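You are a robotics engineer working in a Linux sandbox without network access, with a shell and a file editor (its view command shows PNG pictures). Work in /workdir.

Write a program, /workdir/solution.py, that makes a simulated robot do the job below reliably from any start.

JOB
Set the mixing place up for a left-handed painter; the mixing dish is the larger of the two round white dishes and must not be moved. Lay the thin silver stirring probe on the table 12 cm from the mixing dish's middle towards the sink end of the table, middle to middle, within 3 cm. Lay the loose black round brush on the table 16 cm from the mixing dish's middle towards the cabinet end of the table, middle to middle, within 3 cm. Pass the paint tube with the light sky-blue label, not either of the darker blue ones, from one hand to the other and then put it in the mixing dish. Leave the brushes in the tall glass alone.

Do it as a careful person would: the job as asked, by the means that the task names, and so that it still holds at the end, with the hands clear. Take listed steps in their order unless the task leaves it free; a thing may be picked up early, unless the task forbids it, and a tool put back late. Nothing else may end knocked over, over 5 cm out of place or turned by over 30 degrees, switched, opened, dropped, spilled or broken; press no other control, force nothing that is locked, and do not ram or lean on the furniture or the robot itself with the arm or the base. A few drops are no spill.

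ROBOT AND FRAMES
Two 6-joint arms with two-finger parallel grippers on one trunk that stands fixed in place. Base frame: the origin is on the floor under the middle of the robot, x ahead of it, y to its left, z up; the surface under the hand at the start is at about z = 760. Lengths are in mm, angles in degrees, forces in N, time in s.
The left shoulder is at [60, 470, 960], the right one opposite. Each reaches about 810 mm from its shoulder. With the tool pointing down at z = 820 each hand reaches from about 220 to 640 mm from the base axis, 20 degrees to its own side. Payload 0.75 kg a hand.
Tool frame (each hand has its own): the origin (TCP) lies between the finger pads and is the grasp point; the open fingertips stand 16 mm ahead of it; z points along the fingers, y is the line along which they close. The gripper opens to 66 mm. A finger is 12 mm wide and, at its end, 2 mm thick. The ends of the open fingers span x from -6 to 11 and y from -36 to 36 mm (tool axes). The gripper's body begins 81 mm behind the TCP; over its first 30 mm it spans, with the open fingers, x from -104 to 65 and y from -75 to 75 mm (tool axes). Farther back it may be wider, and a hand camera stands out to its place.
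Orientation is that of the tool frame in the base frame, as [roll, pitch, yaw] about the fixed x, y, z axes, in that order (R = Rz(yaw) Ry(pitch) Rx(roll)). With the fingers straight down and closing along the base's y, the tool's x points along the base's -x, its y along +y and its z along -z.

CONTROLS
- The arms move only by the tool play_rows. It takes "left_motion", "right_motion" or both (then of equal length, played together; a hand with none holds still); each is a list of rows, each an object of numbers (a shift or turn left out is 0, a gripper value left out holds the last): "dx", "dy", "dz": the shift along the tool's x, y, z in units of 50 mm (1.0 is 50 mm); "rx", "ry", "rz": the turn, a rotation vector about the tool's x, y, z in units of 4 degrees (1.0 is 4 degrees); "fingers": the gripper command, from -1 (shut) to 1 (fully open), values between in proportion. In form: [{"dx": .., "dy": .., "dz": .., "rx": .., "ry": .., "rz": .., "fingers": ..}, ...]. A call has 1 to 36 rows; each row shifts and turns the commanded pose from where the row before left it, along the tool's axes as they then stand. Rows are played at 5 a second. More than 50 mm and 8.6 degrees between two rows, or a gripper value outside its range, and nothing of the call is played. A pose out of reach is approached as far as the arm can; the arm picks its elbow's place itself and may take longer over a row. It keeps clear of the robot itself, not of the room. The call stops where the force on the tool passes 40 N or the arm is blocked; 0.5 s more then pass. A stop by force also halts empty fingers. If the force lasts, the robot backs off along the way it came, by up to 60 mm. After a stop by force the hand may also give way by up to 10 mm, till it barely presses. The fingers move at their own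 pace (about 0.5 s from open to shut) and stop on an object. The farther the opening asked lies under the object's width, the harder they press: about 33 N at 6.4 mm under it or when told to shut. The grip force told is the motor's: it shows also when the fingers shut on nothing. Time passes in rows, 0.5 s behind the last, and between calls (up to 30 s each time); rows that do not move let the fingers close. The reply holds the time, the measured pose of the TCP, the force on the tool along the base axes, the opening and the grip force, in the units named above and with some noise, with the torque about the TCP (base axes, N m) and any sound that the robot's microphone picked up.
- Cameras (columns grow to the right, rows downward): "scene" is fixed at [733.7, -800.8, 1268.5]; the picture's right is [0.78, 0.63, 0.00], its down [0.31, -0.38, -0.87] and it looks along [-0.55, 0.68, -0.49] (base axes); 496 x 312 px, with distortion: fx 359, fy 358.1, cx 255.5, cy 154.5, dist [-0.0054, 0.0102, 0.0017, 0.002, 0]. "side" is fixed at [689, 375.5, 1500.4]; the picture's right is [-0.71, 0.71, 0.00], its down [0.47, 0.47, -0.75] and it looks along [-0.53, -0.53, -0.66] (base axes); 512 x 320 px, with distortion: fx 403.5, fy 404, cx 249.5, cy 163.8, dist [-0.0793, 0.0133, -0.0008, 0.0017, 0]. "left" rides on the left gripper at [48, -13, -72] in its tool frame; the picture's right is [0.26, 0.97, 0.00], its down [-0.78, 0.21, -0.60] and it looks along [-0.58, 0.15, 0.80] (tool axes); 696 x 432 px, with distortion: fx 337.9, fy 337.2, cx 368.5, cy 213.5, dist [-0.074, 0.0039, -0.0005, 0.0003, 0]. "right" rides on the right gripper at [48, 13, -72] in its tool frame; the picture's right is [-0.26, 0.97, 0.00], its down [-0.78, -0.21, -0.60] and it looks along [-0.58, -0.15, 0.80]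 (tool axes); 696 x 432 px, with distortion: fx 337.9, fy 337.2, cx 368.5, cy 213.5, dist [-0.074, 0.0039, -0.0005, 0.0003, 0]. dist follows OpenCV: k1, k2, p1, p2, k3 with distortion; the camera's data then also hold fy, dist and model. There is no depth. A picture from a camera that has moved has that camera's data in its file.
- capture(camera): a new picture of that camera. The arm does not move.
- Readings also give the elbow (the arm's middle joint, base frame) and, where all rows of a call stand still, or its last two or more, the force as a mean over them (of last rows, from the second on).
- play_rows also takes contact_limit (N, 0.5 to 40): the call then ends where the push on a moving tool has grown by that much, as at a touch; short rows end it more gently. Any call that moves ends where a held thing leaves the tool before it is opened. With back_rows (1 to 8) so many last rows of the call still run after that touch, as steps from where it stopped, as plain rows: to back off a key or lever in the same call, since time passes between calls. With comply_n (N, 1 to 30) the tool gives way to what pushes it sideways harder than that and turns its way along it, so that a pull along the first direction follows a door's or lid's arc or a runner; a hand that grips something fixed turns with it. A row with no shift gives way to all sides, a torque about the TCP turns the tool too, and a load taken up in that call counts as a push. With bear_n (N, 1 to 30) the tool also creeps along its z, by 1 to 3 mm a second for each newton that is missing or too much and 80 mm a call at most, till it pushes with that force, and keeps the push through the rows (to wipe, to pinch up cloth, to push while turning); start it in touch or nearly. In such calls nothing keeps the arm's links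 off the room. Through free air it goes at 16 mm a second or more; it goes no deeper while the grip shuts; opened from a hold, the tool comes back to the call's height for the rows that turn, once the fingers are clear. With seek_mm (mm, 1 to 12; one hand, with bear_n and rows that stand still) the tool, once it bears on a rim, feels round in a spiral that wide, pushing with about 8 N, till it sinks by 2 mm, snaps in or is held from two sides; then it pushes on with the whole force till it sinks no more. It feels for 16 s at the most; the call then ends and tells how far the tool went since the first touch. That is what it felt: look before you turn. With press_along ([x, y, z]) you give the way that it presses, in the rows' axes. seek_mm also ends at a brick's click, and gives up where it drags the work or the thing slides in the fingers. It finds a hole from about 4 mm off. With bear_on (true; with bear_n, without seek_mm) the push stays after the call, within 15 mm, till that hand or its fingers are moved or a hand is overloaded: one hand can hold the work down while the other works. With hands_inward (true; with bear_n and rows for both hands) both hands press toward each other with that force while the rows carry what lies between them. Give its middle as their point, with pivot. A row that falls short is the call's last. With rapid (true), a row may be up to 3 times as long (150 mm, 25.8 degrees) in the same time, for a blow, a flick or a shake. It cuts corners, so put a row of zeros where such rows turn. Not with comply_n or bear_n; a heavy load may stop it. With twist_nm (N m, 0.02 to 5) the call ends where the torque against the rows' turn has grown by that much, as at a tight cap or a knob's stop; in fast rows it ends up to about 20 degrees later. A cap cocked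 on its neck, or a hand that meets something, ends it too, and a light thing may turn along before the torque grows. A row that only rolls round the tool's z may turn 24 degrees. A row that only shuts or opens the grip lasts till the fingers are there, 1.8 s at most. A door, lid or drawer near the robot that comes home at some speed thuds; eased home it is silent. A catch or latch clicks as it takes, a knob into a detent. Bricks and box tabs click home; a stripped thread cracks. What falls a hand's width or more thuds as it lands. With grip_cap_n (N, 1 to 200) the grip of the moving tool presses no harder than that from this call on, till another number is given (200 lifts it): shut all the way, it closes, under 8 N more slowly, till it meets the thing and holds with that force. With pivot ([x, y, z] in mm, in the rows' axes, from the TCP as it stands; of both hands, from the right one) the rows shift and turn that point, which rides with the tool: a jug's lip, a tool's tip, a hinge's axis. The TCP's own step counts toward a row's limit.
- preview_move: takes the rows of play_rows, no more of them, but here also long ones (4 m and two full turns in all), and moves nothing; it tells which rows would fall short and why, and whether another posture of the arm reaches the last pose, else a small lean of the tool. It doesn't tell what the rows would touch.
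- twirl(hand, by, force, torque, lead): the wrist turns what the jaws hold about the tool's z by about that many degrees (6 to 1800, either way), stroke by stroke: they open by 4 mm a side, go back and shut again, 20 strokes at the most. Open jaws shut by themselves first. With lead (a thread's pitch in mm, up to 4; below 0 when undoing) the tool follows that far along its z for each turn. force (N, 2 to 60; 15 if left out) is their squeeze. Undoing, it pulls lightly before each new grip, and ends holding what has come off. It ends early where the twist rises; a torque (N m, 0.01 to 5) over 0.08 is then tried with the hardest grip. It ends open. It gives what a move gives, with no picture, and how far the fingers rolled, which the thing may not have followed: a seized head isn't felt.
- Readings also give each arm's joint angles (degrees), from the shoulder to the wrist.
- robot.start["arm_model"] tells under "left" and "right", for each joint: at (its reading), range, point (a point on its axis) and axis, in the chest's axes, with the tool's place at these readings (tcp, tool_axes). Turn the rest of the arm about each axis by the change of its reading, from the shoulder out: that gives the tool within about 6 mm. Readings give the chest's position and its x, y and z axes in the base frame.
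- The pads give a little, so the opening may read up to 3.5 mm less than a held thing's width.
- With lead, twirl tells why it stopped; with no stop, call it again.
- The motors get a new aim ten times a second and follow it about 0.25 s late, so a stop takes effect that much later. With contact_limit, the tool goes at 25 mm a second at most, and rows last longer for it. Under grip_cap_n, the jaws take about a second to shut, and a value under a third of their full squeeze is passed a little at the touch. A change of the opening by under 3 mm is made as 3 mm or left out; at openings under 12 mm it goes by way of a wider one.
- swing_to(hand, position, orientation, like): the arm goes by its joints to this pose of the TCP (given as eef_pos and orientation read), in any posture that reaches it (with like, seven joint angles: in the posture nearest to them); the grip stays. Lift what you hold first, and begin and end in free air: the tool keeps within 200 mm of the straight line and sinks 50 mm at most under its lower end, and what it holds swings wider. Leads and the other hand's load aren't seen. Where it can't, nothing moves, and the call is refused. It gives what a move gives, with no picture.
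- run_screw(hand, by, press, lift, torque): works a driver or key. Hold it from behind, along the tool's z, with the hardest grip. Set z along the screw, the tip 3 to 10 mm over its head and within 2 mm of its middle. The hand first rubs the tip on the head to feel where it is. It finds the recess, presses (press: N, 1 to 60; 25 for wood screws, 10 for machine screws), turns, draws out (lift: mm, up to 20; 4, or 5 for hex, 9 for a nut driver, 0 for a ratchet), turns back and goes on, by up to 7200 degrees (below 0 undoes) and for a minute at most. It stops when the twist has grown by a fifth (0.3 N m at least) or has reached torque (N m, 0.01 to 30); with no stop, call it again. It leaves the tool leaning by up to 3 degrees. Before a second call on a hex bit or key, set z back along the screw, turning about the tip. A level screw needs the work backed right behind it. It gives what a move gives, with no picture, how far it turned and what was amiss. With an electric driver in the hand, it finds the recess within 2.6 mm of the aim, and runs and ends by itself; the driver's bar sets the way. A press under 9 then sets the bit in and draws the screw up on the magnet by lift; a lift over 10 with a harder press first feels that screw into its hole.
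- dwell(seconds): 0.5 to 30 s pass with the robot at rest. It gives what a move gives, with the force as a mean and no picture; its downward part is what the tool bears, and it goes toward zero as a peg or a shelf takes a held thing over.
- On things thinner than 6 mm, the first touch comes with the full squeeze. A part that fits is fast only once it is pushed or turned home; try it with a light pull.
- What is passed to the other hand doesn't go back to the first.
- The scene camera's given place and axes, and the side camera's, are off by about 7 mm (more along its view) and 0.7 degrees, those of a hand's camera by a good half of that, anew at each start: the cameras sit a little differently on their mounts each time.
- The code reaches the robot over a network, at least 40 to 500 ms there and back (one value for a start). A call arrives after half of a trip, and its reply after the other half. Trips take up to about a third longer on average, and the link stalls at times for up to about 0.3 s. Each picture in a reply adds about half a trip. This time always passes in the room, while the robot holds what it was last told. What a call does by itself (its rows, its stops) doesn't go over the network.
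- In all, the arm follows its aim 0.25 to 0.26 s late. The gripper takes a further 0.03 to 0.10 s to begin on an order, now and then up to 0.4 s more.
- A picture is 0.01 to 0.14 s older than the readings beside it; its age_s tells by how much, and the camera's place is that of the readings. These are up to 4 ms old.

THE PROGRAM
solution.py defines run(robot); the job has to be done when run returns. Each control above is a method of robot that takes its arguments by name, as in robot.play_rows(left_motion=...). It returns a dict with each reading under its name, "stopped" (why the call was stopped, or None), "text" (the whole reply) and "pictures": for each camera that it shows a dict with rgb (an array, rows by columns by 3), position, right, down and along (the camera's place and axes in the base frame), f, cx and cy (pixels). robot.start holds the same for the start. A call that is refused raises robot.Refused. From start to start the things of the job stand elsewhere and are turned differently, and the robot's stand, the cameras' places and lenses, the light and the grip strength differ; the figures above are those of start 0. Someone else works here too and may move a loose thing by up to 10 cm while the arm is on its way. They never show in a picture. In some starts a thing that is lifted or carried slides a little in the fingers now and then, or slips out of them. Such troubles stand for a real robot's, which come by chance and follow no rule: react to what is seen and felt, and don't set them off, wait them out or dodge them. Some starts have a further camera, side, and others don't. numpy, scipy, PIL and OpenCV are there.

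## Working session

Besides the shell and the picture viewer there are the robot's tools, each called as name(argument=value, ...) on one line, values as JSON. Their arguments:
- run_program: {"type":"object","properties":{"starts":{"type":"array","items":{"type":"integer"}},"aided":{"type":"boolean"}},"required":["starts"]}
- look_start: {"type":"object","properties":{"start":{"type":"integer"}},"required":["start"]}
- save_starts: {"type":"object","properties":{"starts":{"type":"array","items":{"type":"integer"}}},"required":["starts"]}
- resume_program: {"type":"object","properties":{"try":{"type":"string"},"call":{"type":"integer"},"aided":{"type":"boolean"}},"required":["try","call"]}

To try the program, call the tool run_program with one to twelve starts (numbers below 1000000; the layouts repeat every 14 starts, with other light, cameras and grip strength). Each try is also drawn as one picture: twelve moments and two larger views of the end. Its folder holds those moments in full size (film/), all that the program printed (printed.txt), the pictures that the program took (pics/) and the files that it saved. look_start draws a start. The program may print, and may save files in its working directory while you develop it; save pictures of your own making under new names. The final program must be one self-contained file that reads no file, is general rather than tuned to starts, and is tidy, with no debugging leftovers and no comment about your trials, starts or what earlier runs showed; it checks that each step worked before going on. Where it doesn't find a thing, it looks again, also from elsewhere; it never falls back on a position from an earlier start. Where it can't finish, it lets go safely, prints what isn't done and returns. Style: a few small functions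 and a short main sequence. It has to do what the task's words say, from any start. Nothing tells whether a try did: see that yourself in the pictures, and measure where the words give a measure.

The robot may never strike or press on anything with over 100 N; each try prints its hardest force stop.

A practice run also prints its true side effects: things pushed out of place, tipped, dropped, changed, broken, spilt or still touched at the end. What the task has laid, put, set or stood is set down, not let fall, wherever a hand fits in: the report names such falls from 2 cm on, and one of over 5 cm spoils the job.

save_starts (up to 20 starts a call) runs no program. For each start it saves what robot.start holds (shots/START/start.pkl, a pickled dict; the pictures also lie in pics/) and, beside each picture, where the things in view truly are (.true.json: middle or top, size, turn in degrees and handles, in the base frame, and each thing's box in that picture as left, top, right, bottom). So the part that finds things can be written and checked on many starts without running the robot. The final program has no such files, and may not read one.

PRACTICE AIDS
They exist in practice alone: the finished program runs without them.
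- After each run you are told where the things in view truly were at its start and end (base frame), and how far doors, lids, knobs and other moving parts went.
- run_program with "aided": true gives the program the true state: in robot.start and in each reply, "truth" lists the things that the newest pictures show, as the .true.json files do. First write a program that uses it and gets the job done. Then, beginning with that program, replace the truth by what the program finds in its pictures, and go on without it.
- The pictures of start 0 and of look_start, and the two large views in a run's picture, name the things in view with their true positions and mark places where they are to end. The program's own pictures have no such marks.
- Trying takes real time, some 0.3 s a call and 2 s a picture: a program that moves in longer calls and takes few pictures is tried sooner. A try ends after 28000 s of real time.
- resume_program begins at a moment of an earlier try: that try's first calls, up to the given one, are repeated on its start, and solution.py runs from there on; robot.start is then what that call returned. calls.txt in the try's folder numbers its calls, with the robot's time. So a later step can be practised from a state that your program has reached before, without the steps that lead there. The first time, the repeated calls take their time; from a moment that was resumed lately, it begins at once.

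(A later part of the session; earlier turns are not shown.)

run_program(starts=[307,312,313,314,315,316,317,318,319,320,321,329])

```text
start 307: the program ran to its end; ended at 221 s after 167 calls; force stops 0; side effects: none; picture: runs/022_start307/film.png
truly, at the start (base frame, mm): stirring probe middle [397.0, -260.0, 764.0], turned 0.0 degrees; painting table middle [650.0, -500.0, 380.0], turned -90.0 degrees; round brush middle [330.0, -523.0, 764.0], turned 0.0 degrees; cerulean blue tube middle [484.0, -254.0, 768.0], turned -14.0 degrees; mixing dish middle [468.0, -2.0, 773.0], turned -90.0 degrees; quinacridone gold half pan middle [598.0, -440.0, 765.0], turned 12.0 degrees; cerulean blue tube cap middle [493.0, -218.0, 770.0], turned -14.0 degrees; quinacridone burnt orange half pan middle [614.0, -425.0, 765.0], turned -56.0 degrees; naphthol red half pan middle [608.0, -470.0, 765.0], turned -92.0 degrees; arylide yellow deep half pan middle [617.0, -383.0, 765.0], turned 4.0 degrees; quinacridone red half pan middle [616.0, -451.0, 765.0], turned -98.0 degrees; alizarin crimson half pan middle [608.0, -491.0, 765.0], turned -91.0 degrees; ultramarine blue half pan middle [607.0, -518.0, 765.0], turned -84.0 degrees; french ultramarine half pan middle [603.0, -542.0, 765.0], turned -84.0 degrees; quinacridone gold tube middle [584.0, -594.0, 766.0], turned 3.0 degrees; sap green half pan middle [605.0, -562.0, 765.0], turned -92.0 degrees
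truly, at the end (base frame, mm): stirring probe middle [467.0, 120.0, 763.0], turned 179.0 degrees; painting table middle [650.0, -500.0, 380.0], turned -90.0 degrees; round brush middle [465.0, -164.0, 764.0], turned 0.0 degrees; cerulean blue tube middle [471.0, -2.0, 777.0], turned -141.0 degrees; mixing dish middle [468.0, -2.0, 773.0], turned -90.0 degrees; sponge middle [620.0, 397.0, 926.0]; arylide yellow deep half pan middle [617.0, -383.0, 765.0], turned 4.0 degrees; quinacridone gold half pan middle [598.0, -440.0, 765.0], turned 12.0 degrees; quinacridone burnt orange half pan middle [614.0, -425.0, 765.0], turned -56.0 degrees; quinacridone red half pan middle [616.0, -451.0, 765.0], turned -98.0 degrees; cerulean blue tube cap middle [448.0, 27.0, 777.0], turned -141.0 degrees; naphthol red half pan middle [608.0, -470.0, 765.0], turned -92.0 degrees; mister button middle [745.0, 190.0, 871.0], slid to -0.0 (shut 0.0, open 6.0); alizarin crimson half pan middle [608.0, -491.0, 765.0], turned -91.0 degrees; arylide yellow deep tube middle [674.0, -387.0, 768.0], turned -105.0 degrees; mister pump head middle [745.0, 190.0, 813.0], turned -90.0 degrees
truly, parts that move: mister button slides from 0 (shut) to 6 (open) mm: -0 at the start, -0 to -0 on the way, -0 at the end
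The mixing place is set up.
cpu 38 pics 40 calls 127 t 221.2

start 312: the program ran to its end; ended at 308 s after 165 calls; force stops 0; side effects: none; picture: runs/022_start312/film.png
truly, at the start (base frame, mm): stirring probe middle [411.0, -276.0, 764.0], turned 0.0 degrees; painting table middle [600.0, -500.0, 380.0], turned -90.0 degrees; round brush middle [372.0, -516.0, 764.0], turned 0.0 degrees; cerulean blue tube middle [375.0, -444.0, 768.0], turned 176.0 degrees; mixing dish middle [476.0, 36.0, 773.0], turned -90.0 degrees; cerulean blue tube cap middle [372.0, -481.0, 770.0], turned 176.0 degrees; arylide yellow deep half pan middle [567.0, -383.0, 765.0], turned 4.0 degrees; quinacridone gold half pan middle [548.0, -440.0, 765.0], turned 12.0 degrees; quinacridone burnt orange half pan middle [564.0, -425.0, 765.0], turned -56.0 degrees
truly, at the end (base frame, mm): stirring probe middle [478.0, 161.0, 763.0], turned 0.0 degrees; painting table middle [600.0, -500.0, 380.0], turned -90.0 degrees; round brush middle [472.0, -127.0, 764.0], turned -1.0 degrees; cerulean blue tube middle [480.0, 36.0, 781.0], turned -89.0 degrees; mixing dish middle [476.0, 36.0, 773.0], turned -90.0 degrees; sponge middle [570.0, 397.0, 926.0]; mister button middle [695.0, 190.0, 871.0], slid to -0.0 (shut 0.0, open 6.0); mister pump head middle [695.0, 190.0, 813.0], turned -90.0 degrees; cerulean blue tube cap middle [453.0, 61.0, 773.0], turned -89.0 degrees; arylide yellow deep half pan middle [567.0, -383.0, 765.0], turned 4.0 degrees; quinacridone gold half pan middle [548.0, -440.0, 765.0], turned 12.0 degrees; quinacridone burnt orange half pan middle [564.0, -425.0, 765.0], turned -56.0 degrees; water mister middle [695.0, 190.0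, 808.0], turned -90.0 degrees; quinacridone red half pan middle [566.0, -451.0, 765.0], turned -98.0 degrees; arylide yellow deep tube middle [624.0, -387.0, 768.0], turned -105.0 degrees; naphthol red half pan middle [558.0, -470.0, 765.0], turned -92.0 degrees
truly, parts that move: mister button slides from 0 (shut) to 6 (open) mm: -0 at the start, -0 to -0 on the way, -0 at the end; fan speed dial turns from 0 (shut) to 120 (open) degrees: 0 at the start, 0 to 0 on the way, 0 at the end
The mixing place is set up.
cpu 39 pics 40 calls 125 t 307.4

start 313: the program ran to its end; ended at 231 s after 166 calls; force stops 0; side effects: none; picture: runs/022_start313/film.png
truly, at the start (base frame, mm): stirring probe middle [464.0, -267.0, 763.0], turned 1.0 degrees; painting table middle [650.0, -550.0, 380.0], turned -90.0 degrees; round brush middle [450.0, -429.0, 764.0], turned 0.0 degrees; cerulean blue tube middle [455.0, -318.0, 768.0], turned -12.0 degrees; mixing dish middle [411.0, -99.0, 773.0], turned -90.0 degrees; cerulean blue tube cap middle [463.0, -282.0, 770.0], turned -12.0 degrees; arylide yellow deep half pan middle [617.0, -433.0, 765.0], turned 4.0 degrees; quinacridone gold half pan middle [598.0, -490.0, 765.0], turned 12.0 degrees; quinacridone burnt orange half pan middle [614.0, -475.0, 765.0], turned -55.0 degrees; quinacridone red half pan middle [616.0, -500.0, 765.0], turned -98.0 degrees; naphthol red half pan middle [608.0, -520.0, 765.0], turned -92.0 degrees; alizarin crimson half pan middle [608.0, -541.0, 765.0], turned -91.0 degrees
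truly, at the end (base frame, mm): stirring probe middle [408.0, 20.0, 763.0], turned 0.0 degrees; painting table middle [650.0, -550.0, 380.0], turned -90.0 degrees; round brush middle [410.0, -259.0, 764.0], turned 15.0 degrees; cerulean blue tube middle [414.0, -100.0, 776.0], turned -150.0 degrees; mixing dish middle [411.0, -99.0, 773.0], turned -90.0 degrees; sponge middle [620.0, 347.0, 926.0]; arylide yellow deep half pan middle [617.0, -433.0, 765.0], turned 4.0 degrees; quinacridone gold half pan middle [598.0, -490.0, 765.0], turned 12.0 degrees; quinacridone burnt orange half pan middle [614.0, -475.0, 765.0], turned -55.0 degrees; quinacridone red half pan middle [616.0, -500.0, 765.0], turned -98.0 degrees; naphthol red half pan middle [608.0, -520.0, 765.0], turned -92.0 degrees; cerulean blue tube cap middle [395.0, -68.0, 776.0], turned -150.0 degrees; arylide yellow deep tube middle [674.0, -436.0, 768.0], turned -105.0 degrees; quinacridone burnt orange tube middle [667.0, -478.0, 768.0], turned -97.0 degrees; quinacridone red tube middle [664.0, -500.0, 768.0], turned -97.0 degrees; naphthol red tube middle [662.0, -522.0, 768.0], turned -96.0 degrees
truly, parts that move: mister button slides from 0 (shut) to 6 (open) mm: -0 at the start, -0 to -0 on the way, -0 at the end
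The mixing place is set up.
cpu 42 pics 40 calls 126 t 230.5

start 314: the program ran to its end; ended at 386 s after 227 calls; force stops 0; side effects: none; picture: runs/022_start314/film.png
truly, at the start (base frame, mm): stirring probe middle [379.0, -201.0, 764.0], turned 0.0 degrees; painting table middle [600.0, -500.0, 380.0], turned -90.0 degrees; round brush middle [363.0, -330.0, 764.0], turned 0.0 degrees; cerulean blue tube middle [451.0, -257.0, 768.0], turned -112.0 degrees; mixing dish middle [365.0, 30.0, 773.0], turned -90.0 degrees; cerulean blue tube cap middle [485.0, -271.0, 770.0], turned -112.0 degrees; arylide yellow deep half pan middle [567.0, -383.0, 765.0], turned 4.0 degrees; quinacridone gold half pan middle [548.0, -440.0, 765.0], turned 12.0 degrees; quinacridone burnt orange half pan middle [564.0, -425.0, 765.0], turned -55.0 degrees; quinacridone red half pan middle [566.0, -450.0, 765.0], turned -98.0 degrees; naphthol red half pan middle [558.0, -470.0, 765.0], turned -92.0 degrees; mister button middle [695.0, 190.0, 871.0], slid to -0.0 (shut 0.0, open 6.0); mister pump head middle [695.0, 190.0, 813.0], turned -90.0 degrees; alizarin crimson half pan middle [558.0, -491.0, 765.0], turned -91.0 degrees; sponge middle [570.0, 397.0, 926.0]; arylide yellow deep tube middle [624.0, -386.0, 768.0], turned -105.0 degrees
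truly, at the end (base frame, mm): stirring probe middle [366.0, 148.0, 763.0], turned 0.0 degrees; painting table middle [600.0, -500.0, 380.0], turned -90.0 degrees; round brush middle [364.0, -132.0, 764.0], turned 0.0 degrees; cerulean blue tube middle [368.0, 26.0, 776.0], turned -145.0 degrees; mixing dish middle [366.0, 29.0, 773.0], turned -90.0 degrees; sponge middle [570.0, 397.0, 926.0]; cerulean blue tube cap middle [347.0, 56.0, 773.0], turned -145.0 degrees; arylide yellow deep half pan middle [567.0, -383.0, 765.0], turned 4.0 degrees; quinacridone gold half pan middle [548.0, -440.0, 765.0], turned 12.0 degrees; quinacridone burnt orange half pan middle [564.0, -425.0, 765.0], turned -55.0 degrees; quinacridone red half pan middle [566.0, -450.0, 765.0], turned -98.0 degrees; naphthol red half pan middle [558.0, -470.0, 765.0], turned -92.0 degrees; mister button middle [695.0, 190.0, 871.0], slid to -0.0 (shut 0.0, open 6.0); alizarin crimson half pan middle [558.0, -491.0, 765.0], turned -91.0 degrees; mister pump head middle [695.0, 190.0, 813.0], turned -90.0 degrees; arylide yellow deep tube middle [624.0, -386.0, 768.0], turned -105.0 degrees
truly, parts that move: mister button slides from 0 (shut) to 6 (open) mm: -0 at the start, -0 to -0 on the way, -0 at the end; fan speed dial turns from 0 (shut) to 120 (open) degrees: 0 at the start, 0 to 0 on the way, 0 at the end; fan vanes turns from 0 (shut) to 180 (open) degrees: 0 at the start, 0 to 0 on the way, 0 at the end
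stirring probe: the stirring probe is no longer where it was
The mixing place is set up.
cpu 52 pics 49 calls 178 t 385.4

start 315: the program ran to its end; ended at 245 s after 167 calls; force stops 0; side effects: none; picture: runs/022_start315/film.png
truly, at the start (base frame, mm): stirring probe middle [475.0, -252.0, 764.0], turned 0.0 degrees; painting table middle [650.0, -550.0, 380.0], turned -90.0 degrees; round brush middle [355.0, -450.0, 764.0], turned 0.0 degrees; cerulean blue tube middle [259.0, -382.0, 768.0], turned 79.0 degrees; mixing dish middle [464.0, -80.0, 773.0], turned -90.0 degrees; cerulean blue tube cap middle [223.0, -375.0, 770.0], turned 79.0 degrees; sponge middle [620.0, 347.0, 926.0]; mister button middle [745.0, 140.0, 871.0], slid to -0.0 (shut 0.0, open 6.0); mister pump head middle [745.0, 140.0, 813.0], turned -90.0 degrees; arylide yellow deep half pan middle [617.0, -433.0, 765.0], turned 4.0 degrees; water mister middle [745.0, 140.0, 808.0], turned -90.0 degrees; quinacridone gold half pan middle [598.0, -490.0, 765.0], turned 12.0 degrees
truly, at the end (base frame, mm): stirring probe middle [463.0, 42.0, 763.0], turned 0.0 degrees; painting table middle [650.0, -550.0, 380.0], turned -90.0 degrees; round brush middle [467.0, -243.0, 764.0], turned 0.0 degrees; cerulean blue tube middle [465.0, -80.0, 777.0], turned -146.0 degrees; mixing dish middle [464.0, -80.0, 773.0], turned -90.0 degrees; sponge middle [620.0, 347.0, 926.0]; arylide yellow deep half pan middle [617.0, -433.0, 765.0], turned 4.0 degrees; quinacridone gold half pan middle [598.0, -490.0, 765.0], turned 12.0 degrees; quinacridone burnt orange half pan middle [614.0, -475.0, 765.0], turned -55.0 degrees; quinacridone red half pan middle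 [616.0, -500.0, 765.0], turned -98.0 degrees; naphthol red half pan middle [608.0, -520.0, 765.0], turned -92.0 degrees; arylide yellow deep tube middle [674.0, -436.0, 768.0], turned -105.0 degrees; alizarin crimson half pan middle [608.0, -541.0, 765.0], turned -91.0 degrees; quinacridone burnt orange tube middle [667.0, -478.0, 768.0], turned -97.0 degrees; quinacridone red tube middle [664.0, -500.0, 768.0], turned -97.0 degrees; ultramarine blue half pan middle [607.0, -568.0, 765.0], turned -84.0 degrees
truly, parts that move: mister button slides from 0 (shut) to 6 (open) mm: -0 at the start, -0 to -0 on the way, -0 at the end
The mixing place is set up.
cpu 35 pics 40 calls 127 t 244.9

start 316: the program ran to its end; ended at 283 s after 169 calls; force stops 0; side effects: none; picture: runs/022_start316/film.png
truly, at the start (base frame, mm): stirring probe middle [464.0, -165.0, 764.0], turned 0.0 degrees; painting table middle [600.0, -500.0, 380.0], turned -90.0 degrees; round brush middle [455.0, -315.0, 764.0], turned 0.0 degrees; cerulean blue tube middle [325.0, -292.0, 768.0], turned -155.0 degrees; mixing dish middle [374.0, 24.0, 773.0], turned -90.0 degrees; cerulean blue tube cap middle [341.0, -325.0, 770.0], turned -155.0 degrees; sponge middle [570.0, 397.0, 926.0]; mister button middle [695.0, 190.0, 871.0], slid to -0.0 (shut 0.0, open 6.0); arylide yellow deep half pan middle [567.0, -383.0, 765.0], turned 4.0 degrees; mister pump head middle [695.0, 190.0, 813.0], turned -90.0 degrees; quinacridone gold half pan middle [548.0, -440.0, 765.0], turned 12.0 degrees; quinacridone burnt orange half pan middle [564.0, -425.0, 765.0], turned -56.0 degrees; water mister middle [695.0, 190.0, 808.0], turned -90.0 degrees; quinacridone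 red half pan middle [566.0, -451.0, 765.0], turned -98.0 degrees; flat brush middle [666.0, -200.0, 764.0], turned 88.0 degrees; arylide yellow deep tube middle [624.0, -387.0, 768.0], turned -105.0 degrees
truly, at the end (base frame, mm): stirring probe middle [372.0, 144.0, 763.0], turned 179.0 degrees; painting table middle [600.0, -500.0, 380.0], turned -90.0 degrees; round brush middle [372.0, -139.0, 764.0], turned 0.0 degrees; cerulean blue tube middle [377.0, 24.0, 777.0], turned -144.0 degrees; mixing dish middle [374.0, 24.0, 773.0], turned -90.0 degrees; sponge middle [570.0, 397.0, 926.0]; cerulean blue tube cap middle [355.0, 54.0, 779.0], turned -144.0 degrees; arylide yellow deep half pan middle [567.0, -383.0, 765.0], turned 4.0 degrees; quinacridone gold half pan middle [548.0, -440.0, 765.0], turned 12.0 degrees; quinacridone burnt orange half pan middle [564.0, -425.0, 765.0], turned -56.0 degrees; quinacridone red half pan middle [566.0, -451.0, 765.0], turned -98.0 degrees; naphthol red half pan middle [558.0, -470.0, 765.0], turned -92.0 degrees; mister button middle [695.0, 190.0, 871.0], slid to -0.0 (shut 0.0, open 6.0); alizarin crimson half pan middle [558.0, -491.0, 765.0], turned -91.0 degrees; mister pump head middle [695.0, 190.0, 813.0], turned -90.0 degrees; arylide yellow deep tube middle [624.0, -387.0, 768.0], turned -105.0 degrees
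truly, parts that move: mister button slides from 0 (shut) to 6 (open) mm: -0 at the start, -0 to -0 on the way, -0 at the end
The mixing place is set up.
cpu 36 pics 40 calls 129 t 283.1

start 317: the program ran to its end; ended at 292 s after 169 calls; force stops 0; side effects: none; picture: runs/022_start317/film.png
truly, at the start (base frame, mm): stirring probe middle [471.0, -238.0, 764.0], turned 0.0 degrees; painting table middle [600.0, -500.0, 380.0], turned -90.0 degrees; round brush middle [423.0, -471.0, 764.0], turned 0.0 degrees; cerulean blue tube middle [228.0, -363.0, 768.0], turned 123.0 degrees; mixing dish middle [371.0, -80.0, 773.0], turned -90.0 degrees; cerulean blue tube cap middle [197.0, -383.0, 770.0], turned 123.0 degrees; quinacridone gold half pan middle [548.0, -440.0, 765.0], turned 12.0 degrees; quinacridone burnt orange half pan middle [564.0, -425.0, 765.0], turned -55.0 degrees; arylide yellow deep half pan middle [567.0, -383.0, 765.0], turned 4.0 degrees; naphthol red half pan middle [558.0, -470.0, 765.0], turned -92.0 degrees; quinacridone red half pan middle [566.0, -450.0, 765.0], turned -98.0 degrees; alizarin crimson half pan middle [558.0, -491.0, 765.0], turned -91.0 degrees; ultramarine blue half pan middle [557.0, -518.0, 765.0], turned -84.0 degrees; french ultramarine half pan middle [553.0, -542.0, 765.0], turned -84.0 degrees; quinacridone gold tube middle [534.0, -594.0, 766.0], turned 3.0 degrees; sap green half pan middle [555.0, -562.0, 765.0], turned -92.0 degrees
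truly, at the end (base frame, mm): stirring probe middle [372.0, 40.0, 763.0], turned 1.0 degrees; painting table middle [600.0, -500.0, 380.0], turned -90.0 degrees; round brush middle [373.0, -242.0, 764.0], turned 0.0 degrees; cerulean blue tube middle [373.0, -80.0, 780.0], turned -87.0 degrees; mixing dish middle [372.0, -82.0, 773.0], turned -89.0 degrees; quinacridone gold half pan middle [548.0, -440.0, 765.0], turned 12.0 degrees; arylide yellow deep half pan middle [567.0, -383.0, 765.0], turned 4.0 degrees; sponge middle [570.0, 397.0, 926.0]; quinacridone burnt orange half pan middle [564.0, -425.0, 765.0], turned -55.0 degrees; quinacridone red half pan middle [566.0, -450.0, 765.0], turned -98.0 degrees; naphthol red half pan middle [558.0, -470.0, 765.0], turned -92.0 degrees; alizarin crimson half pan middle [558.0, -491.0, 765.0], turned -91.0 degrees; ultramarine blue half pan middle [557.0, -518.0, 765.0], turned -84.0 degrees; french ultramarine half pan middle [553.0, -542.0, 765.0], turned -84.0 degrees; arylide yellow deep tube middle [624.0, -386.0, 768.0], turned -105.0 degrees; quinacridone burnt orange tube middle [617.0, -428.0, 768.0], turned -97.0 degrees
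truly, parts that move: mister button slides from 0 (shut) to 6 (open) mm: -0 at the start, -0 to -0 on the way, -0 at the end; fan speed dial turns from 0 (shut) to 120 (open) degrees: 0 at the start, 0 to 0 on the way, 0 at the end; fan vanes turns from 0 (shut) to 180 (open) degrees: 0 at the start, 0 to 0 on the way, 0 at the end
The mixing place is set up.
cpu 41 pics 40 calls 129 t 291.4

start 318: the program ran to its end; ended at 240 s after 178 calls; force stops 0; side effects: none; picture: runs/022_start318/film.png
truly, at the start (base frame, mm): stirring probe middle [335.0, -187.0, 764.0], turned 0.0 degrees; painting table middle [600.0, -500.0, 380.0], turned -90.0 degrees; round brush middle [335.0, -280.0, 764.0], turned 0.0 degrees; cerulean blue tube middle [228.0, -332.0, 768.0], turned 47.0 degrees; mixing dish middle [315.0, 18.0, 773.0], turned -90.0 degrees; cerulean blue tube cap middle [201.0, -307.0, 770.0], turned 47.0 degrees; mister button middle [695.0, 190.0, 871.0], slid to -0.0 (shut 0.0, open 6.0); mister pump head middle [695.0, 190.0, 813.0], turned -90.0 degrees; arylide yellow deep half pan middle [567.0, -383.0, 765.0], turned 4.0 degrees; quinacridone gold half pan middle [548.0, -440.0, 765.0], turned 12.0 degrees; sponge middle [570.0, 397.0, 926.0]; quinacridone burnt orange half pan middle [564.0, -425.0, 765.0], turned -55.0 degrees; quinacridone red half pan middle [566.0, -450.0, 765.0], turned -98.0 degrees; water mister middle [695.0, 190.0, 808.0], turned -90.0 degrees; naphthol red half pan middle [558.0, -470.0, 765.0], turned -92.0 degrees; alizarin crimson half pan middle [558.0, -491.0, 765.0], turned -91.0 degrees
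truly, at the end (base frame, mm): stirring probe middle [314.0, 139.0, 763.0], turned 0.0 degrees; painting table middle [600.0, -500.0, 380.0], turned -90.0 degrees; round brush middle [312.0, -145.0, 764.0], turned 45.0 degrees; cerulean blue tube middle [315.0, 19.0, 776.0], turned -150.0 degrees; mixing dish middle [315.0, 18.0, 773.0], turned -90.0 degrees; sponge middle [570.0, 397.0, 926.0]; cerulean blue tube cap middle [297.0, 51.0, 783.0], turned -150.0 degrees; arylide yellow deep half pan middle [567.0, -383.0, 765.0], turned 4.0 degrees; quinacridone gold half pan middle [548.0, -440.0, 765.0], turned 12.0 degrees; quinacridone burnt orange half pan middle [564.0, -425.0, 765.0], turned -55.0 degrees; quinacridone red half pan middle [566.0, -450.0, 765.0], turned -98.0 degrees; naphthol red half pan middle [558.0, -470.0, 765.0], turned -92.0 degrees; alizarin crimson half pan middle [558.0, -491.0, 765.0], turned -91.0 degrees; ultramarine blue half pan middle [557.0, -518.0, 765.0], turned -84.0 degrees; arylide yellow deep tube middle [624.0, -386.0, 768.0], turned -105.0 degrees
truly, parts that move: mister button slides from 0 (shut) to 6 (open) mm: -0 at the start, -0 to -0 on the way, -0 at the end; fan speed dial turns from 0 (shut) to 120 (open) degrees: 0 at the start, 0 to 0 on the way, 0 at the end; fan vanes turns from 0 (shut) to 180 (open) degrees: 0 at the start, 0 to 0 on the way, 0 at the end
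round brush: the round brush is no longer where it was
The mixing place is set up.
cpu 45 pics 43 calls 135 t 240.0

start 319: the program ran to its end; ended at 279 s after 201 calls; force stops 0; side effects: needle was dropped, not set down; stirring probe was let fall 7 cm into its place; picture: runs/022_start319/film.png
truly, at the start (base frame, mm): stirring probe middle [443.0, -167.0, 764.0], turned 0.0 degrees; painting table middle [600.0, -400.0, 380.0], turned -90.0 degrees; round brush middle [350.0, -217.0, 764.0], turned 0.0 degrees; cerulean blue tube middle [249.0, -298.0, 768.0], turned 35.0 degrees; mixing dish middle [435.0, 69.0, 773.0], turned -90.0 degrees; cerulean blue tube cap middle [227.0, -268.0, 770.0], turned 35.0 degrees; mister button middle [695.0, 290.0, 871.0], slid to -0.0 (shut 0.0, open 6.0); mister pump head middle [695.0, 290.0, 813.0], turned -90.0 degrees; arylide yellow deep half pan middle [567.0, -283.0, 765.0], turned 4.0 degrees; quinacridone gold half pan middle [548.0, -340.0, 765.0], turned 12.0 degrees
truly, at the end (base frame, mm): stirring probe middle [436.0, 188.0, 763.0], turned 0.0 degrees; painting table middle [600.0, -400.0, 380.0], turned -90.0 degrees; round brush middle [434.0, -94.0, 764.0], turned 0.0 degrees; cerulean blue tube middle [438.0, 67.0, 777.0], turned -137.0 degrees; mixing dish middle [435.0, 69.0, 773.0], turned -90.0 degrees; sponge middle [570.0, 497.0, 926.0]; cerulean blue tube cap middle [412.0, 94.0, 775.0], turned -137.0 degrees; mister button middle [695.0, 290.0, 871.0], slid to -0.0 (shut 0.0, open 6.0); mister pump head middle [695.0, 290.0, 813.0], turned -90.0 degrees; quinacridone gold half pan middle [548.0, -340.0, 765.0], turned 12.0 degrees; quinacridone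 burnt orange half pan middle [564.0, -325.0, 765.0], turned -56.0 degrees; arylide yellow deep half pan middle [567.0, -283.0, 765.0], turned 4.0 degrees; water mister middle [695.0, 290.0, 808.0], turned -90.0 degrees; naphthol red half pan middle [558.0, -370.0, 765.0], turned -92.0 degrees; quinacridone red half pan middle [566.0, -351.0, 765.0], turned -98.0 degrees; alizarin crimson half pan middle [558.0, -391.0, 765.0], turned -91.0 degrees
truly, parts that move: mister button slides from 0 (shut) to 6 (open) mm: -0 at the start, -0 to -0 on the way, -0 at the end; palette tin lid turns from 0 (shut) to 182 (open) degrees: 182 at the start, 182 to 182 on the way, 182 at the end
stirring probe: the fingers missed the stirring probe
stirring probe: the left hand was stopped: stopped in row 7 (left hand): the held thing left the tool; the commanded pose is now the measured one
The mixing place is set up.
cpu 47 pics 45 calls 156 t 279.1

start 320: the program ran to its end; ended at 243 s after 166 calls; force stops 0; side effects: none; picture: runs/022_start320/film.png
truly, at the start (base frame, mm): stirring probe middle [422.0, -149.0, 764.0], turned 0.0 degrees; painting table middle [600.0, -450.0, 380.0], turned -90.0 degrees; round brush middle [315.0, -251.0, 764.0], turned 0.0 degrees; cerulean blue tube middle [287.0, -193.0, 768.0], turned 157.0 degrees; mixing dish middle [418.0, 53.0, 773.0], turned -90.0 degrees; cerulean blue tube cap middle [272.0, -228.0, 770.0], turned 157.0 degrees; mister button middle [695.0, 240.0, 871.0], slid to -0.0 (shut 0.0, open 6.0); mister pump head middle [695.0, 240.0, 813.0], turned -90.0 degrees; sponge middle [570.0, 447.0, 926.0]; arylide yellow deep half pan middle [567.0, -333.0, 765.0], turned 4.0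 degrees; water mister middle [695.0, 240.0, 808.0], turned -90.0 degrees; quinacridone gold half pan middle [548.0, -390.0, 765.0], turned 12.0 degrees
truly, at the end (base frame, mm): stirring probe middle [417.0, 180.0, 763.0], turned 1.0 degrees; painting table middle [600.0, -450.0, 380.0], turned -90.0 degrees; round brush middle [422.0, -109.0, 764.0], turned 0.0 degrees; cerulean blue tube middle [418.0, 53.0, 777.0], turned -132.0 degrees; mixing dish middle [418.0, 53.0, 773.0], turned -90.0 degrees; sponge middle [570.0, 447.0, 926.0]; cerulean blue tube cap middle [390.0, 77.0, 781.0], turned -132.0 degrees; arylide yellow deep half pan middle [567.0, -333.0, 765.0], turned 4.0 degrees; quinacridone gold half pan middle [548.0, -390.0, 765.0], turned 12.0 degrees; mister button middle [695.0, 240.0, 871.0], slid to -0.0 (shut 0.0, open 6.0); quinacridone burnt orange half pan middle [564.0, -375.0, 765.0], turned -56.0 degrees; mister pump head middle [695.0, 240.0, 813.0], turned -90.0 degrees; quinacridone red half pan middle [566.0, -401.0, 765.0], turned -98.0 degrees; naphthol red half pan middle [558.0, -420.0, 765.0], turned -92.0 degrees; alizarin crimson half pan middle [558.0, -441.0, 765.0], turned -91.0 degrees; water mister middle [695.0, 240.0, 808.0], turned -90.0 degrees
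truly, parts that move: mister button slides from 0 (shut) to 6 (open) mm: -0 at the start, -0 to -0 on the way, -0 at the end; fan speed dial turns from 0 (shut) to 120 (open) degrees: 0 at the start, 0 to 0 on the way, 0 at the end; fan vanes turns from 0 (shut) to 180 (open) degrees: 0 at the start, 0 to 0 on the way, 0 at the end
The mixing place is set up.
cpu 38 pics 40 calls 126 t 243.2

start 321: the program ran to its end; ended at 294 s after 178 calls; force stops 0; side effects: none; picture: runs/022_start321/film.png
truly, at the start (base frame, mm): stirring probe middle [397.0, -260.0, 764.0], turned 0.0 degrees; painting table middle [650.0, -500.0, 380.0], turned -90.0 degrees; round brush middle [330.0, -523.0, 764.0], turned 0.0 degrees; cerulean blue tube middle [484.0, -254.0, 768.0], turned -14.0 degrees; mixing dish middle [468.0, -2.0, 773.0], turned -90.0 degrees; cerulean blue tube cap middle [493.0, -218.0, 770.0], turned -14.0 degrees; mister button middle [745.0, 190.0, 871.0], slid to -0.0 (shut 0.0, open 6.0); mister pump head middle [745.0, 190.0, 813.0], turned -90.0 degrees; arylide yellow deep half pan middle [617.0, -383.0, 765.0], turned 4.0 degrees; sponge middle [620.0, 397.0, 926.0]; quinacridone gold half pan middle [598.0, -440.0, 765.0], turned 12.0 degrees
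truly, at the end (base frame, mm): stirring probe middle [469.0, 119.0, 763.0], turned 179.0 degrees; painting table middle [650.0, -500.0, 380.0], turned -90.0 degrees; round brush middle [464.0, -164.0, 764.0], turned 0.0 degrees; cerulean blue tube middle [472.0, -3.0, 777.0], turned -139.0 degrees; mixing dish middle [468.0, -2.0, 773.0], turned -90.0 degrees; sponge middle [620.0, 397.0, 926.0]; arylide yellow deep half pan middle [617.0, -383.0, 765.0], turned 4.0 degrees; quinacridone gold half pan middle [598.0, -440.0, 765.0], turned 12.0 degrees; quinacridone burnt orange half pan middle [614.0, -425.0, 765.0], turned -55.0 degrees; quinacridone red half pan middle [616.0, -450.0, 765.0], turned -98.0 degrees; cerulean blue tube cap middle [448.0, 25.0, 774.0], turned -139.0 degrees; naphthol red half pan middle [608.0, -470.0, 765.0], turned -92.0 degrees; mister button middle [745.0, 190.0, 871.0], slid to -0.0 (shut 0.0, open 6.0); alizarin crimson half pan middle [608.0, -491.0, 765.0], turned -91.0 degrees; arylide yellow deep tube middle [674.0, -386.0, 768.0], turned -105.0 degrees; mister pump head middle [745.0, 190.0, 813.0], turned -90.0 degrees
truly, parts that move: mister button slides from 0 (shut) to 6 (open) mm: -0 at the start, -0 to -0 on the way, -0 at the end
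stirring probe: the stirring probe is no longer where it was
The mixing place is set up.
cpu 44 pics 42 calls 136 t 293.9

start 329: the program ran to its end; ended at 254 s after 169 calls; force stops 0; side effects: none; picture: runs/022_start329/film.png
truly, at the start (base frame, mm): stirring probe middle [475.0, -252.0, 764.0], turned 0.0 degrees; painting table middle [650.0, -550.0, 380.0], turned -90.0 degrees; round brush middle [355.0, -450.0, 764.0], turned 0.0 degrees; cerulean blue tube middle [259.0, -383.0, 768.0], turned 79.0 degrees; mixing dish middle [464.0, -80.0, 773.0], turned -90.0 degrees; quinacridone gold half pan middle [598.0, -490.0, 765.0], turned 12.0 degrees; arylide yellow deep half pan middle [617.0, -433.0, 765.0], turned 4.0 degrees; quinacridone burnt orange half pan middle [614.0, -475.0, 765.0], turned -56.0 degrees; cerulean blue tube cap middle [223.0, -375.0, 770.0], turned 79.0 degrees; quinacridone red half pan middle [616.0, -501.0, 765.0], turned -98.0 degrees; naphthol red half pan middle [608.0, -520.0, 765.0], turned -92.0 degrees; alizarin crimson half pan middle [608.0, -541.0, 765.0], turned -91.0 degrees; ultramarine blue half pan middle [607.0, -568.0, 765.0], turned -84.0 degrees; quinacridone burnt orange tube middle [667.0, -478.0, 768.0], turned -97.0 degrees; arylide yellow deep tube middle [674.0, -437.0, 768.0], turned -105.0 degrees; french ultramarine half pan middle [603.0, -592.0, 765.0], turned -84.0 degrees
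truly, at the end (base frame, mm): stirring probe middle [465.0, 40.0, 763.0], turned 0.0 degrees; painting table middle [650.0, -550.0, 380.0], turned -90.0 degrees; round brush middle [463.0, -243.0, 764.0], turned 0.0 degrees; cerulean blue tube middle [468.0, -82.0, 776.0], turned -142.0 degrees; mixing dish middle [464.0, -80.0, 773.0], turned -90.0 degrees; sponge middle [620.0, 347.0, 926.0]; arylide yellow deep half pan middle [617.0, -433.0, 765.0], turned 4.0 degrees; quinacridone gold half pan middle [598.0, -490.0, 765.0], turned 12.0 degrees; quinacridone burnt orange half pan middle [614.0, -475.0, 765.0], turned -56.0 degrees; quinacridone red half pan middle [616.0, -501.0, 765.0], turned -98.0 degrees; naphthol red half pan middle [608.0, -520.0, 765.0], turned -92.0 degrees; arylide yellow deep tube middle [674.0, -437.0, 768.0], turned -105.0 degrees; alizarin crimson half pan middle [608.0, -541.0, 765.0], turned -91.0 degrees; quinacridone burnt orange tube middle [667.0, -478.0, 768.0], turned -97.0 degrees; quinacridone red tube middle [664.0, -500.0, 768.0], turned -97.0 degrees; ultramarine blue half pan middle [607.0, -568.0, 765.0], turned -84.0 degrees
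truly, parts that move: mister button slides from 0 (shut) to 6 (open) mm: -0 at the start, -0 to -0 on the way, -0 at the end
The mixing place is set up.
cpu 38 pics 40 calls 129 t 253.9
```

```bash
cd /workdir && head -62 runs/022_start319/log.txt; echo ======; head -75 runs/022_start314/log.txt
```

```text
mount left [ 0.8 -2.4  2.8]
mount right [ 4.2  0.3 -1.1]
survey mixing dish (array([438.2,  69.4]), 138) [0.09, 0.09, 0.48, 0.48, 1.05, 1.05]
survey stirring probe (array([ 447.4, -166.1]), 0) [0.07, 0.18, 0.2, 0.07, 0.43, 0.43]
survey round brush (array([ 353.5, -215.7]), -1) [0.17, 0.42, 0.77, 1.0, 0.77]
survey sky-blue tube (array([ 251.4, -295.4]), 127) [0.12, 0.72, 0.79, 0.76, 0.79, 0.76]
locate stirring probe [ 447.4 -166.1] -0.0 0.07 1.0
== rod stirring probe [   9.2 -355.4]
pick right stirring probe (-10, 0, 0, 0) 0.0
close [ 8.6 -4. ] 0.01 0.06 0.86
   approach right [0.5 0.5 3.4] [ 0.9  2.2 14.6]
   eased [0.5 0.4 3.4] [5.6 5.  7.5]
gap 0.0 19.8
>>> stirring probe: the fingers missed the stirring probe
   lift [1.9 2.2 7.7]
locate stirring probe [ 447.4 -166.1] -0.0 1.0 1.0
  find (array([ 544.7, -187.1]), 0) [(0.07, 1.0), (0.21, 1.0), (0.26, 1.0), (0.06, 0.88), (0.07, 0.92), (0.22, 0.91)]
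== rod stirring probe [ 106.6 -376.4]
pick right stirring probe (-22, 0, 0, 0) 0.5
close [-2.  -0.1] -0.75 0.06 0.84
   approach right [-0.8  0.2  3.8] [-17.  -10.   12.5]
   eased [-0.7  0.2  3.8] [-9.4 -6.5  7.8]
gap 5.8 26.9
   lift [0.9 3.2 6.6]
gap right 5.8
carry right [330.   0.] 0 0 0.46
gap right 5.8
dish left [438.4  71.4] 0.05 1.0
   approach right [-1.9  0.6 -0.4] [2.2 2.5 5.9]
   eased [-1.8  0.7 -0.5] [0.9 1.6 6.3]
   lift [-0.3  2.   8.8]
locate stirring probe [330.   -1.1] 0.14 0.06 1.0
== rod stirring probe [-108.4 -192.5]
pick left stirring probe (-10, 0, 0, 0) 0.0
close [-2.  0.] -0.14 0.12 0.78
   approach left [1.7 0.2 3.1] [ 1.6 -4.2 10.3]
   eased [1.6 0.2 3.1] [ 0.5 -1.6  6. ]
gap 5.8 27.6
   lift [ 0.8 -1.4  7.9]
gap left 5.8
carry left [438.4 191.4] 0 0 0.0
stopped left stopped in row 7 (left hand): the held thing left the tool; the commanded pose is now the measured one [432.3 186.8 854.8]
>>> stirring probe: the left hand was stopped: stopped in row 7 (left hand): the held thing left the tool; the commanded pose is now the measured one
locate stirring probe [439.4 201.3] -13.58 1.0 1.0
  find (array([418.1, 170.9]), -7) [(0.15, 1.0), (0.31, 1.0), (0.33, 1.0), (0.15, 0.89), (0.39, 0.58), (0.5, 0.47)]
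== rod stirring probe [-20.3 -20.5]
pick left stirring probe (-10, 0, 0, 0) 0.0
close [-1.6  0.2] -0.04 0.17 0.76
   approach left [0.3 0.2 2.5] [ 3.3 -5.4 14.4]
   eased [0.2 0.3 2.5] [ 0.1 -0.9  8.2]
gap 5.8 27.4
   lift [ 1.8 -1.8 10.3]
gap left 5.8
carry left [438.4 191.4] 0 0 0.0
gap left 5.8
dish right [438.8  68.4] 0.12 1.0
   approach left [ 3.4 -3.1  3.9] [ 1.  -1.7  4.4]
   eased [ 2.6 -2.5  3.6] [ 2.3 -1.3 -0.1]
   lift [ 3.6 -2.  14.5]
locate stirring probe [440.7 188.4] -0.0 0.14 1.0
== rod stirring probe [1.9 0. ]
locate round brush [ 353.5 -215.7] 0.0 0.17 1.0
======
mount left [4.4 3.8 2.9]
mount right [-0.6  0.8 -3.7]
survey mixing dish (array([364.5,  31.9]), 180) [0.12, 0.12, 1.05, 1.05, 1.05, 1.05]
survey stirring probe (array([ 382., -200.]), 1) [0.08, 0.2, 0.27, 0.07, 0.42, 0.41]
survey round brush (array([ 364.5, -328. ]), 0) [0.2, 0.52, 1.06, 0.8, 1.06, 0.8]
survey sky-blue tube (array([ 456.2, -256.5]), -21) [0.18, 0.79, 0.8, 0.77, 0.8, 0.77]
locate stirring probe [ 380.5 -199. ] -0.0 0.1 1.0
== rod stirring probe [  16.  -350.9]
pick right stirring probe (-10, 0, 0, 0) 0.0
close [-1.  0.] 0.01 0.19 0.78
   approach right [-1.  -0.4  3. ] [-2.5 -1.5 12.7]
   eased [-1.  -0.5  3. ] [0.4 0.9 5.6]
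gap 4.9 32.8
   lift [ 3.2  3.7 11.6]
gap right 4.9
carry right [310. -40.] -15 0 10.93
gap right 4.9
dish left [365.5  30.9] 0.18 1.0
   approach right [2.1 1.7 4.6] [-5.1 -8.9  4.9]
   eased [2.1 1.6 4.6] [-1.8 -3.3 -0.4]
   lift [ 2.5  5.4 15.5]
locate stirring probe [314.  -41.9] -14.88 0.1 1.0
== rod stirring probe [ -51.5 -192.8]
pick left stirring probe (-46, 0, 0, 0) 2.0
close [0. 0.] 0.0 1.0 1.0
>>> stirring probe: the stirring probe is no longer where it was
locate stirring probe [314.  -41.9] -14.88 1.0 1.0
  find None [(0.44, 0.86), (0.47, 0.68), (0.46, 0.7), (0.57, 0.61), (0.5, 0.0), (0.03, 0.09)]
locate stirring probe [314.  -41.9] -14.88 1.0 1.0
  find None [(0.5, 0.0), (0.03, 0.09), (0.5, 0.0), (1.06, 0.69), (0.5, 0.0), (1.04, 0.71)]
locate stirring probe [314.  -41.9] -14.88 1.0 1.0
  find (array([ 277.4, -126.7]), -16) [(0.18, 1.0), (0.25, 1.0), (0.32, 1.0), (0.19, 0.97), (0.19, 1.0), (0.27, 0.94)]
== rod stirring probe [ -88.1 -277.5]
preview [ 253.4 -120.   778.5] left hand would fall short: row 11 (row 11: the arm would meet the robot's body; short by 22.0 mm and 4.0 degrees; no clear posture reaches the last pose from here)
preview [ 218.8 -110.2  778.5] left hand would fall short: row 10, 11 (row 10: the arm would meet the robot's body; short by 21.0 mm and 4.0 degrees; no clear posture reaches the last pose from here; it does with the tool turned by [-10.0, 27.0, -10.0] degrees about the base axes)
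preview [ 230.3 -113.5  778.5] left hand would fall short: row 10, 11 (row 10: the arm would meet the robot's body; short by 9.0 mm and 2.0 degrees; no clear posture reaches the last pose from here; it does with the tool turned by [-10.0, 27.0, -10.0] degrees about the base axes)
preview [ 241.9 -116.7  778.5] left hand would fall short: row 11 (row 11: the arm would meet the robot's body; short by 24.0 mm and 4.0 degrees; no clear posture reaches the last pose from here; it does with the tool turned by [-5.0, 13.0, -5.0] degrees about the base axes)
preview [ 215.5 -109.3  776.2] left hand would fall short: row 11 (row 11: the arm would meet the robot's body; short by 28.0 mm and 7.0 degrees; no clear posture reaches the last pose from here)
preview [ 250.1 -119.   778.6] left hand would fall short: row 10, 11 (row 10: the arm would meet the robot's body; short by 4.0 mm and 1.0 degrees; no clear posture reaches the last pose from here; it does with the tool turned by [-8.0, 26.0, -13.0] degrees about the base axes)
preview [ 261.7 -122.3  778.6] left hand would fall short: row 11 (row 11: the arm would meet the robot's body; short by 43.0 mm and 9.0 degrees; no clear posture reaches the last pose from here; it does with the tool turned by [-8.0, 26.0, -13.0] degrees about the base axes)
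preview [ 215.5 -109.3  778.6] left hand would fall short: row 10, 11 (row 10: the arm would meet the robot's body; short by 44.0 mm and 9.0 degrees; no clear posture reaches the last pose from here)
preview [ 227.  -112.6  778.6] left hand would fall short: row 10, 11 (row 10: the arm would meet the robot's body; short by 36.0 mm and 7.0 degrees; no clear posture reaches the last pose from here)
preview [ 238.6 -115.8  778.6] left hand would fall short: row 10, 11 (row 10: the arm would meet the robot's body; short by 21.0 mm and 4.0 degrees; no clear posture reaches the last pose from here; it does with the tool turned by [-8.0, 26.0, -13.0] degrees about the base axes)
preview [ 212.6 -108.5  775.6] left hand would fall short: row 11 (row 11: the arm would meet the robot's body; short by 46.0 mm and 11.0 degrees; no clear posture reaches the last pose from here)
preview [ 247.3 -118.2  775.6] left hand would fall short: row 11 (row 11: the arm would meet the robot's body; short by 23.0 mm and 5.0 degrees; no clear posture reaches the last pose from here; it does with the tool turned by [-10.0, 27.0, -9.0] degrees about the base axes)
preview [ 224.2 -111.8  775.6] left hand would fall short: row 11 (row 11: the arm would meet the robot's body; short by 35.0 mm and 8.0 degrees; no clear posture reaches the last pose from here; it does with the tool turned by [-10.0, 27.0, -10.0] degrees about the base axes)
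preview [ 275.2 -126.   778.6] left hand would fall short: row 11 (row 11: the arm would meet the robot's body; short by 30.0 mm and 6.0 degrees; no clear posture reaches the last pose from here; it does with the tool turned by [-11.0, 4.0, -10.0] degrees about the base axes)
preview [ 258.8 -121.5  775.6] left hand would fall short: row 11 (row 11: the arm would meet the robot's body; short by 23.0 mm and 5.0 degrees; no clear posture reaches the last pose from here)
preview [ 235.7 -115.   775.6] left hand would fall short: row 11 (row 11: the arm would meet the robot's body; short by 23.0 mm and 6.0 degrees; no clear posture reaches the last pose from here; it does with the tool turned by [-5.0, 13.0, -5.0] degrees about the base axes)
pick right stirring probe (-10, 0, 0, 0) 0.0
close [-2.7  0.7] 0.29 0.08 0.74
   approach right [-1.6  1.5  2.7] [ 2.4  1.3 16.1]
   eased [-1.7  1.5  2.6] [5.2 6.  5.9]
gap 5.7 32.9
   lift [0.9 4.2 8.8]
gap right 5.7
carry right [310. -40.] -15 0 11.42
gap right 5.7
dish left [365.5  30.9] 0.15 1.0
   approach right [-1.6 -0.  -0.5] [0.8 1.9 8.7]
   eased [-1.6 -0.  -0.5] [ 0.  -0.4  6.6]
   lift [ 0.7  3.5 10.1]
locate stirring probe [309.  -40.1] -14.77 0.1 1.0
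== rod stirring probe [ -56.5 -190.9]
pick left stirring probe (-22, 0, 0, 0) 1.63
close [-0.2  0.5] -0.18 0.09 0.87
   approach left [-0.1 -1.7  2.8] [ 1.1 -5.1 10. ]
   eased [-0.1 -1.7  2.8] [ 2.7 -9.3  5.9]
gap 5.7 33.3
   lift [-0.8 -2.8  8.8]
gap left 5.7
carry left [365.5 150.9] 0 0 0.0
gap left 5.7
dish right [365.6  29.4] 0.08 1.0
   approach left [ 2.7 -3.5  3.9] [ 2.7 -2.8  5.5]
```

```bash
cd /workdir && tail -28 runs/022_start312/log.txt; echo =====; tail -28 runs/022_start317/log.txt; grep -n -B6 -A3 "left the tool" runs/021_start310/log.txt; grep -l "left the tool\|slipped" runs/*/printed.txt; cat dev/calls.py
```

```text
close [-0.1 -0.8] -0.47 0.05 0.76
   approach right [-0.8  0.4 -0. ] [2.2 1.  7.2]
   eased [-1.3  0.2 -0.7] [2.7 0.  2.1]
gap 21.5 28.7
   lift [ 5.3 -1.  10.8]
gap right 21.5
meeting 370 -50 0 12 25 (-15, 180, 0, 0)
gap right 13.0
held [372.1 -51.  923.6] [0.  0.2 1. ]
   approach left [1.5 0.5 0.1] [-7.9 10.3  3. ]
   eased [1.7 0.2 0.2] [0.6 0.5 4. ]
gap left 14.8
gap left 14.8
carry left [472.9  39.9] -226.19 0 0.0
gap left 14.8
dish right [472.3  35.7] 0.29 1.0
   approach left [1.2 0.7 1. ] [ 1.1 -1.2  4.9]
   eased [0.9 0.9 0.5] [ 3.1 -3.7  1.7]
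   lift [ 1.6 -2.5 16.2]
locate stirring probe [473.5 163. ] -0.01 0.08 1.0
== rod stirring probe [1.2 7.3]
locate round brush [ 470.1 -124.9] -0.1 0.12 1.0
== rod round brush [-2.2 -0.6]
locate mixing dish [472.3  39. ] -159.75 0.08 1.0
== tube sky 420.05
goes [2, 1, 1]
>>> The mixing place is set up.
>>> cpu 39 pics 40 calls 125 t 307.4
=====
close [0.6 0.4] 0.43 0.21 0.79
   approach right [ 1.1 -0.8 -0.5] [ 2.4  1.5 13.5]
   eased [ 1.1 -0.9 -0.5] [2.7 2.5 4.2]
gap 21.3 32.7
   lift [5.6 4.2 9. ]
gap right 11.1
meeting 490 -50 0 12 25 (-15, 180, 0, 0)
gap right 11.1
held [490.5 -51.4 924.5] [0.  0.2 1. ]
   approach left [-0.9 -1.4 -0.2] [-17.   14.2   3.7]
   eased [-0.7 -1.6 -0. ] [-15.5  13.6   4.1]
gap left 16.5
gap left 16.5
carry left [368.3 -82. ] -240.83 0 0.0
gap left 16.5
dish right [368.9 -85.5] 0.17 1.0
   approach left [ 1.2 -1.4  2.7] [-0.5  1.1  5.3]
   eased [ 1.1 -0.4  1.8] [-2.4  5.4  1.5]
   lift [ 1.7 -2.4 12.2]
locate stirring probe [370.3  36.1] 0.5 0.11 1.0
== rod stirring probe [1.4 1.6]
locate round brush [ 370.1 -245.1] 0.0 0.11 1.0
== rod round brush [1.2 0.3]
locate mixing dish [370.  -85.4] -179.95 0.08 1.0
== tube sky 106.1
goes [2, 1, 1]
>>> The mixing place is set up.
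>>> cpu 41 pics 40 calls 129 t 291.4
24-pick left stirring probe (-58, 0, 0, 0) 5.98
25-close [0.6 0.3] -0.21 0.11 1.0
26-   approach left [0.9 1.  3.5] [-0.3 -4.  13.1]
27-   eased [0.9 1.  3.5] [-7.2 17.   5.7]
28-gap 5.7 32.9
29-   lift [ 0.5 -3.2 10.9]
30:stopped left stopped in row 3 (left hand): the held thing left the tool; the commanded pose is now the measured one [258.6 -66.3 846.5]
31:>>> stirring probe: the left hand was stopped: stopped in row 3 (left hand): the held thing left the tool; the commanded pose is now the measured one
32-locate stirring probe [304.9 -78.4] -16.61 0.1 0.85
33-  find (array([304.7, -78.3]), -17) [(0.1, 1.0), (0.22, 1.0), (0.33, 1.0), (0.1, 0.97), (0.42, 0.71), (0.56, 0.54)]
34-== rod stirring probe [ -16.  -205.3]
runs/013_start36/printed.txt
runs/019_start253/printed.txt
runs/019_start275/printed.txt
runs/021_start310/printed.txt
runs/022_start319/printed.txt
import pickle,sys,numpy as np
np.set_printoptions(precision=1,suppress=True,linewidth=200)
C=pickle.load(open(sys.argv[1]+'/calls.pkl','rb'))
lo,hi=(int(a) for a in sys.argv[2:4]) if len(sys.argv)>2 else (0,999)
for i,(n,k,r,p) in enumerate(C):
    if not lo<=i<hi: continue
    h='left' if 'left_motion' in k else 'right'
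    if n!='play_rows': print(i,n,r['text'][:150]); continue
    rows=k[h+'_motion']; d=np.sum([[x.get(a,0)*50 for a in('dx','dy','dz')] for x in rows],0)
    print(i,f"t{r['t']:.0f} p{p}",h[0],len(rows),d,rows[0].get('fingers','') and round(rows[0]['fingers'],2),'G' if 'contact_limit' in k else '',np.array(r[h+'_eef_pos']),'F',np.array(r[h+'_ft_force']),'q',np.array(r[h+'_joint angles'])[[1,3,5]],r[h+'_finger_gap'],'STOP' if r['stopped'] else '')
```

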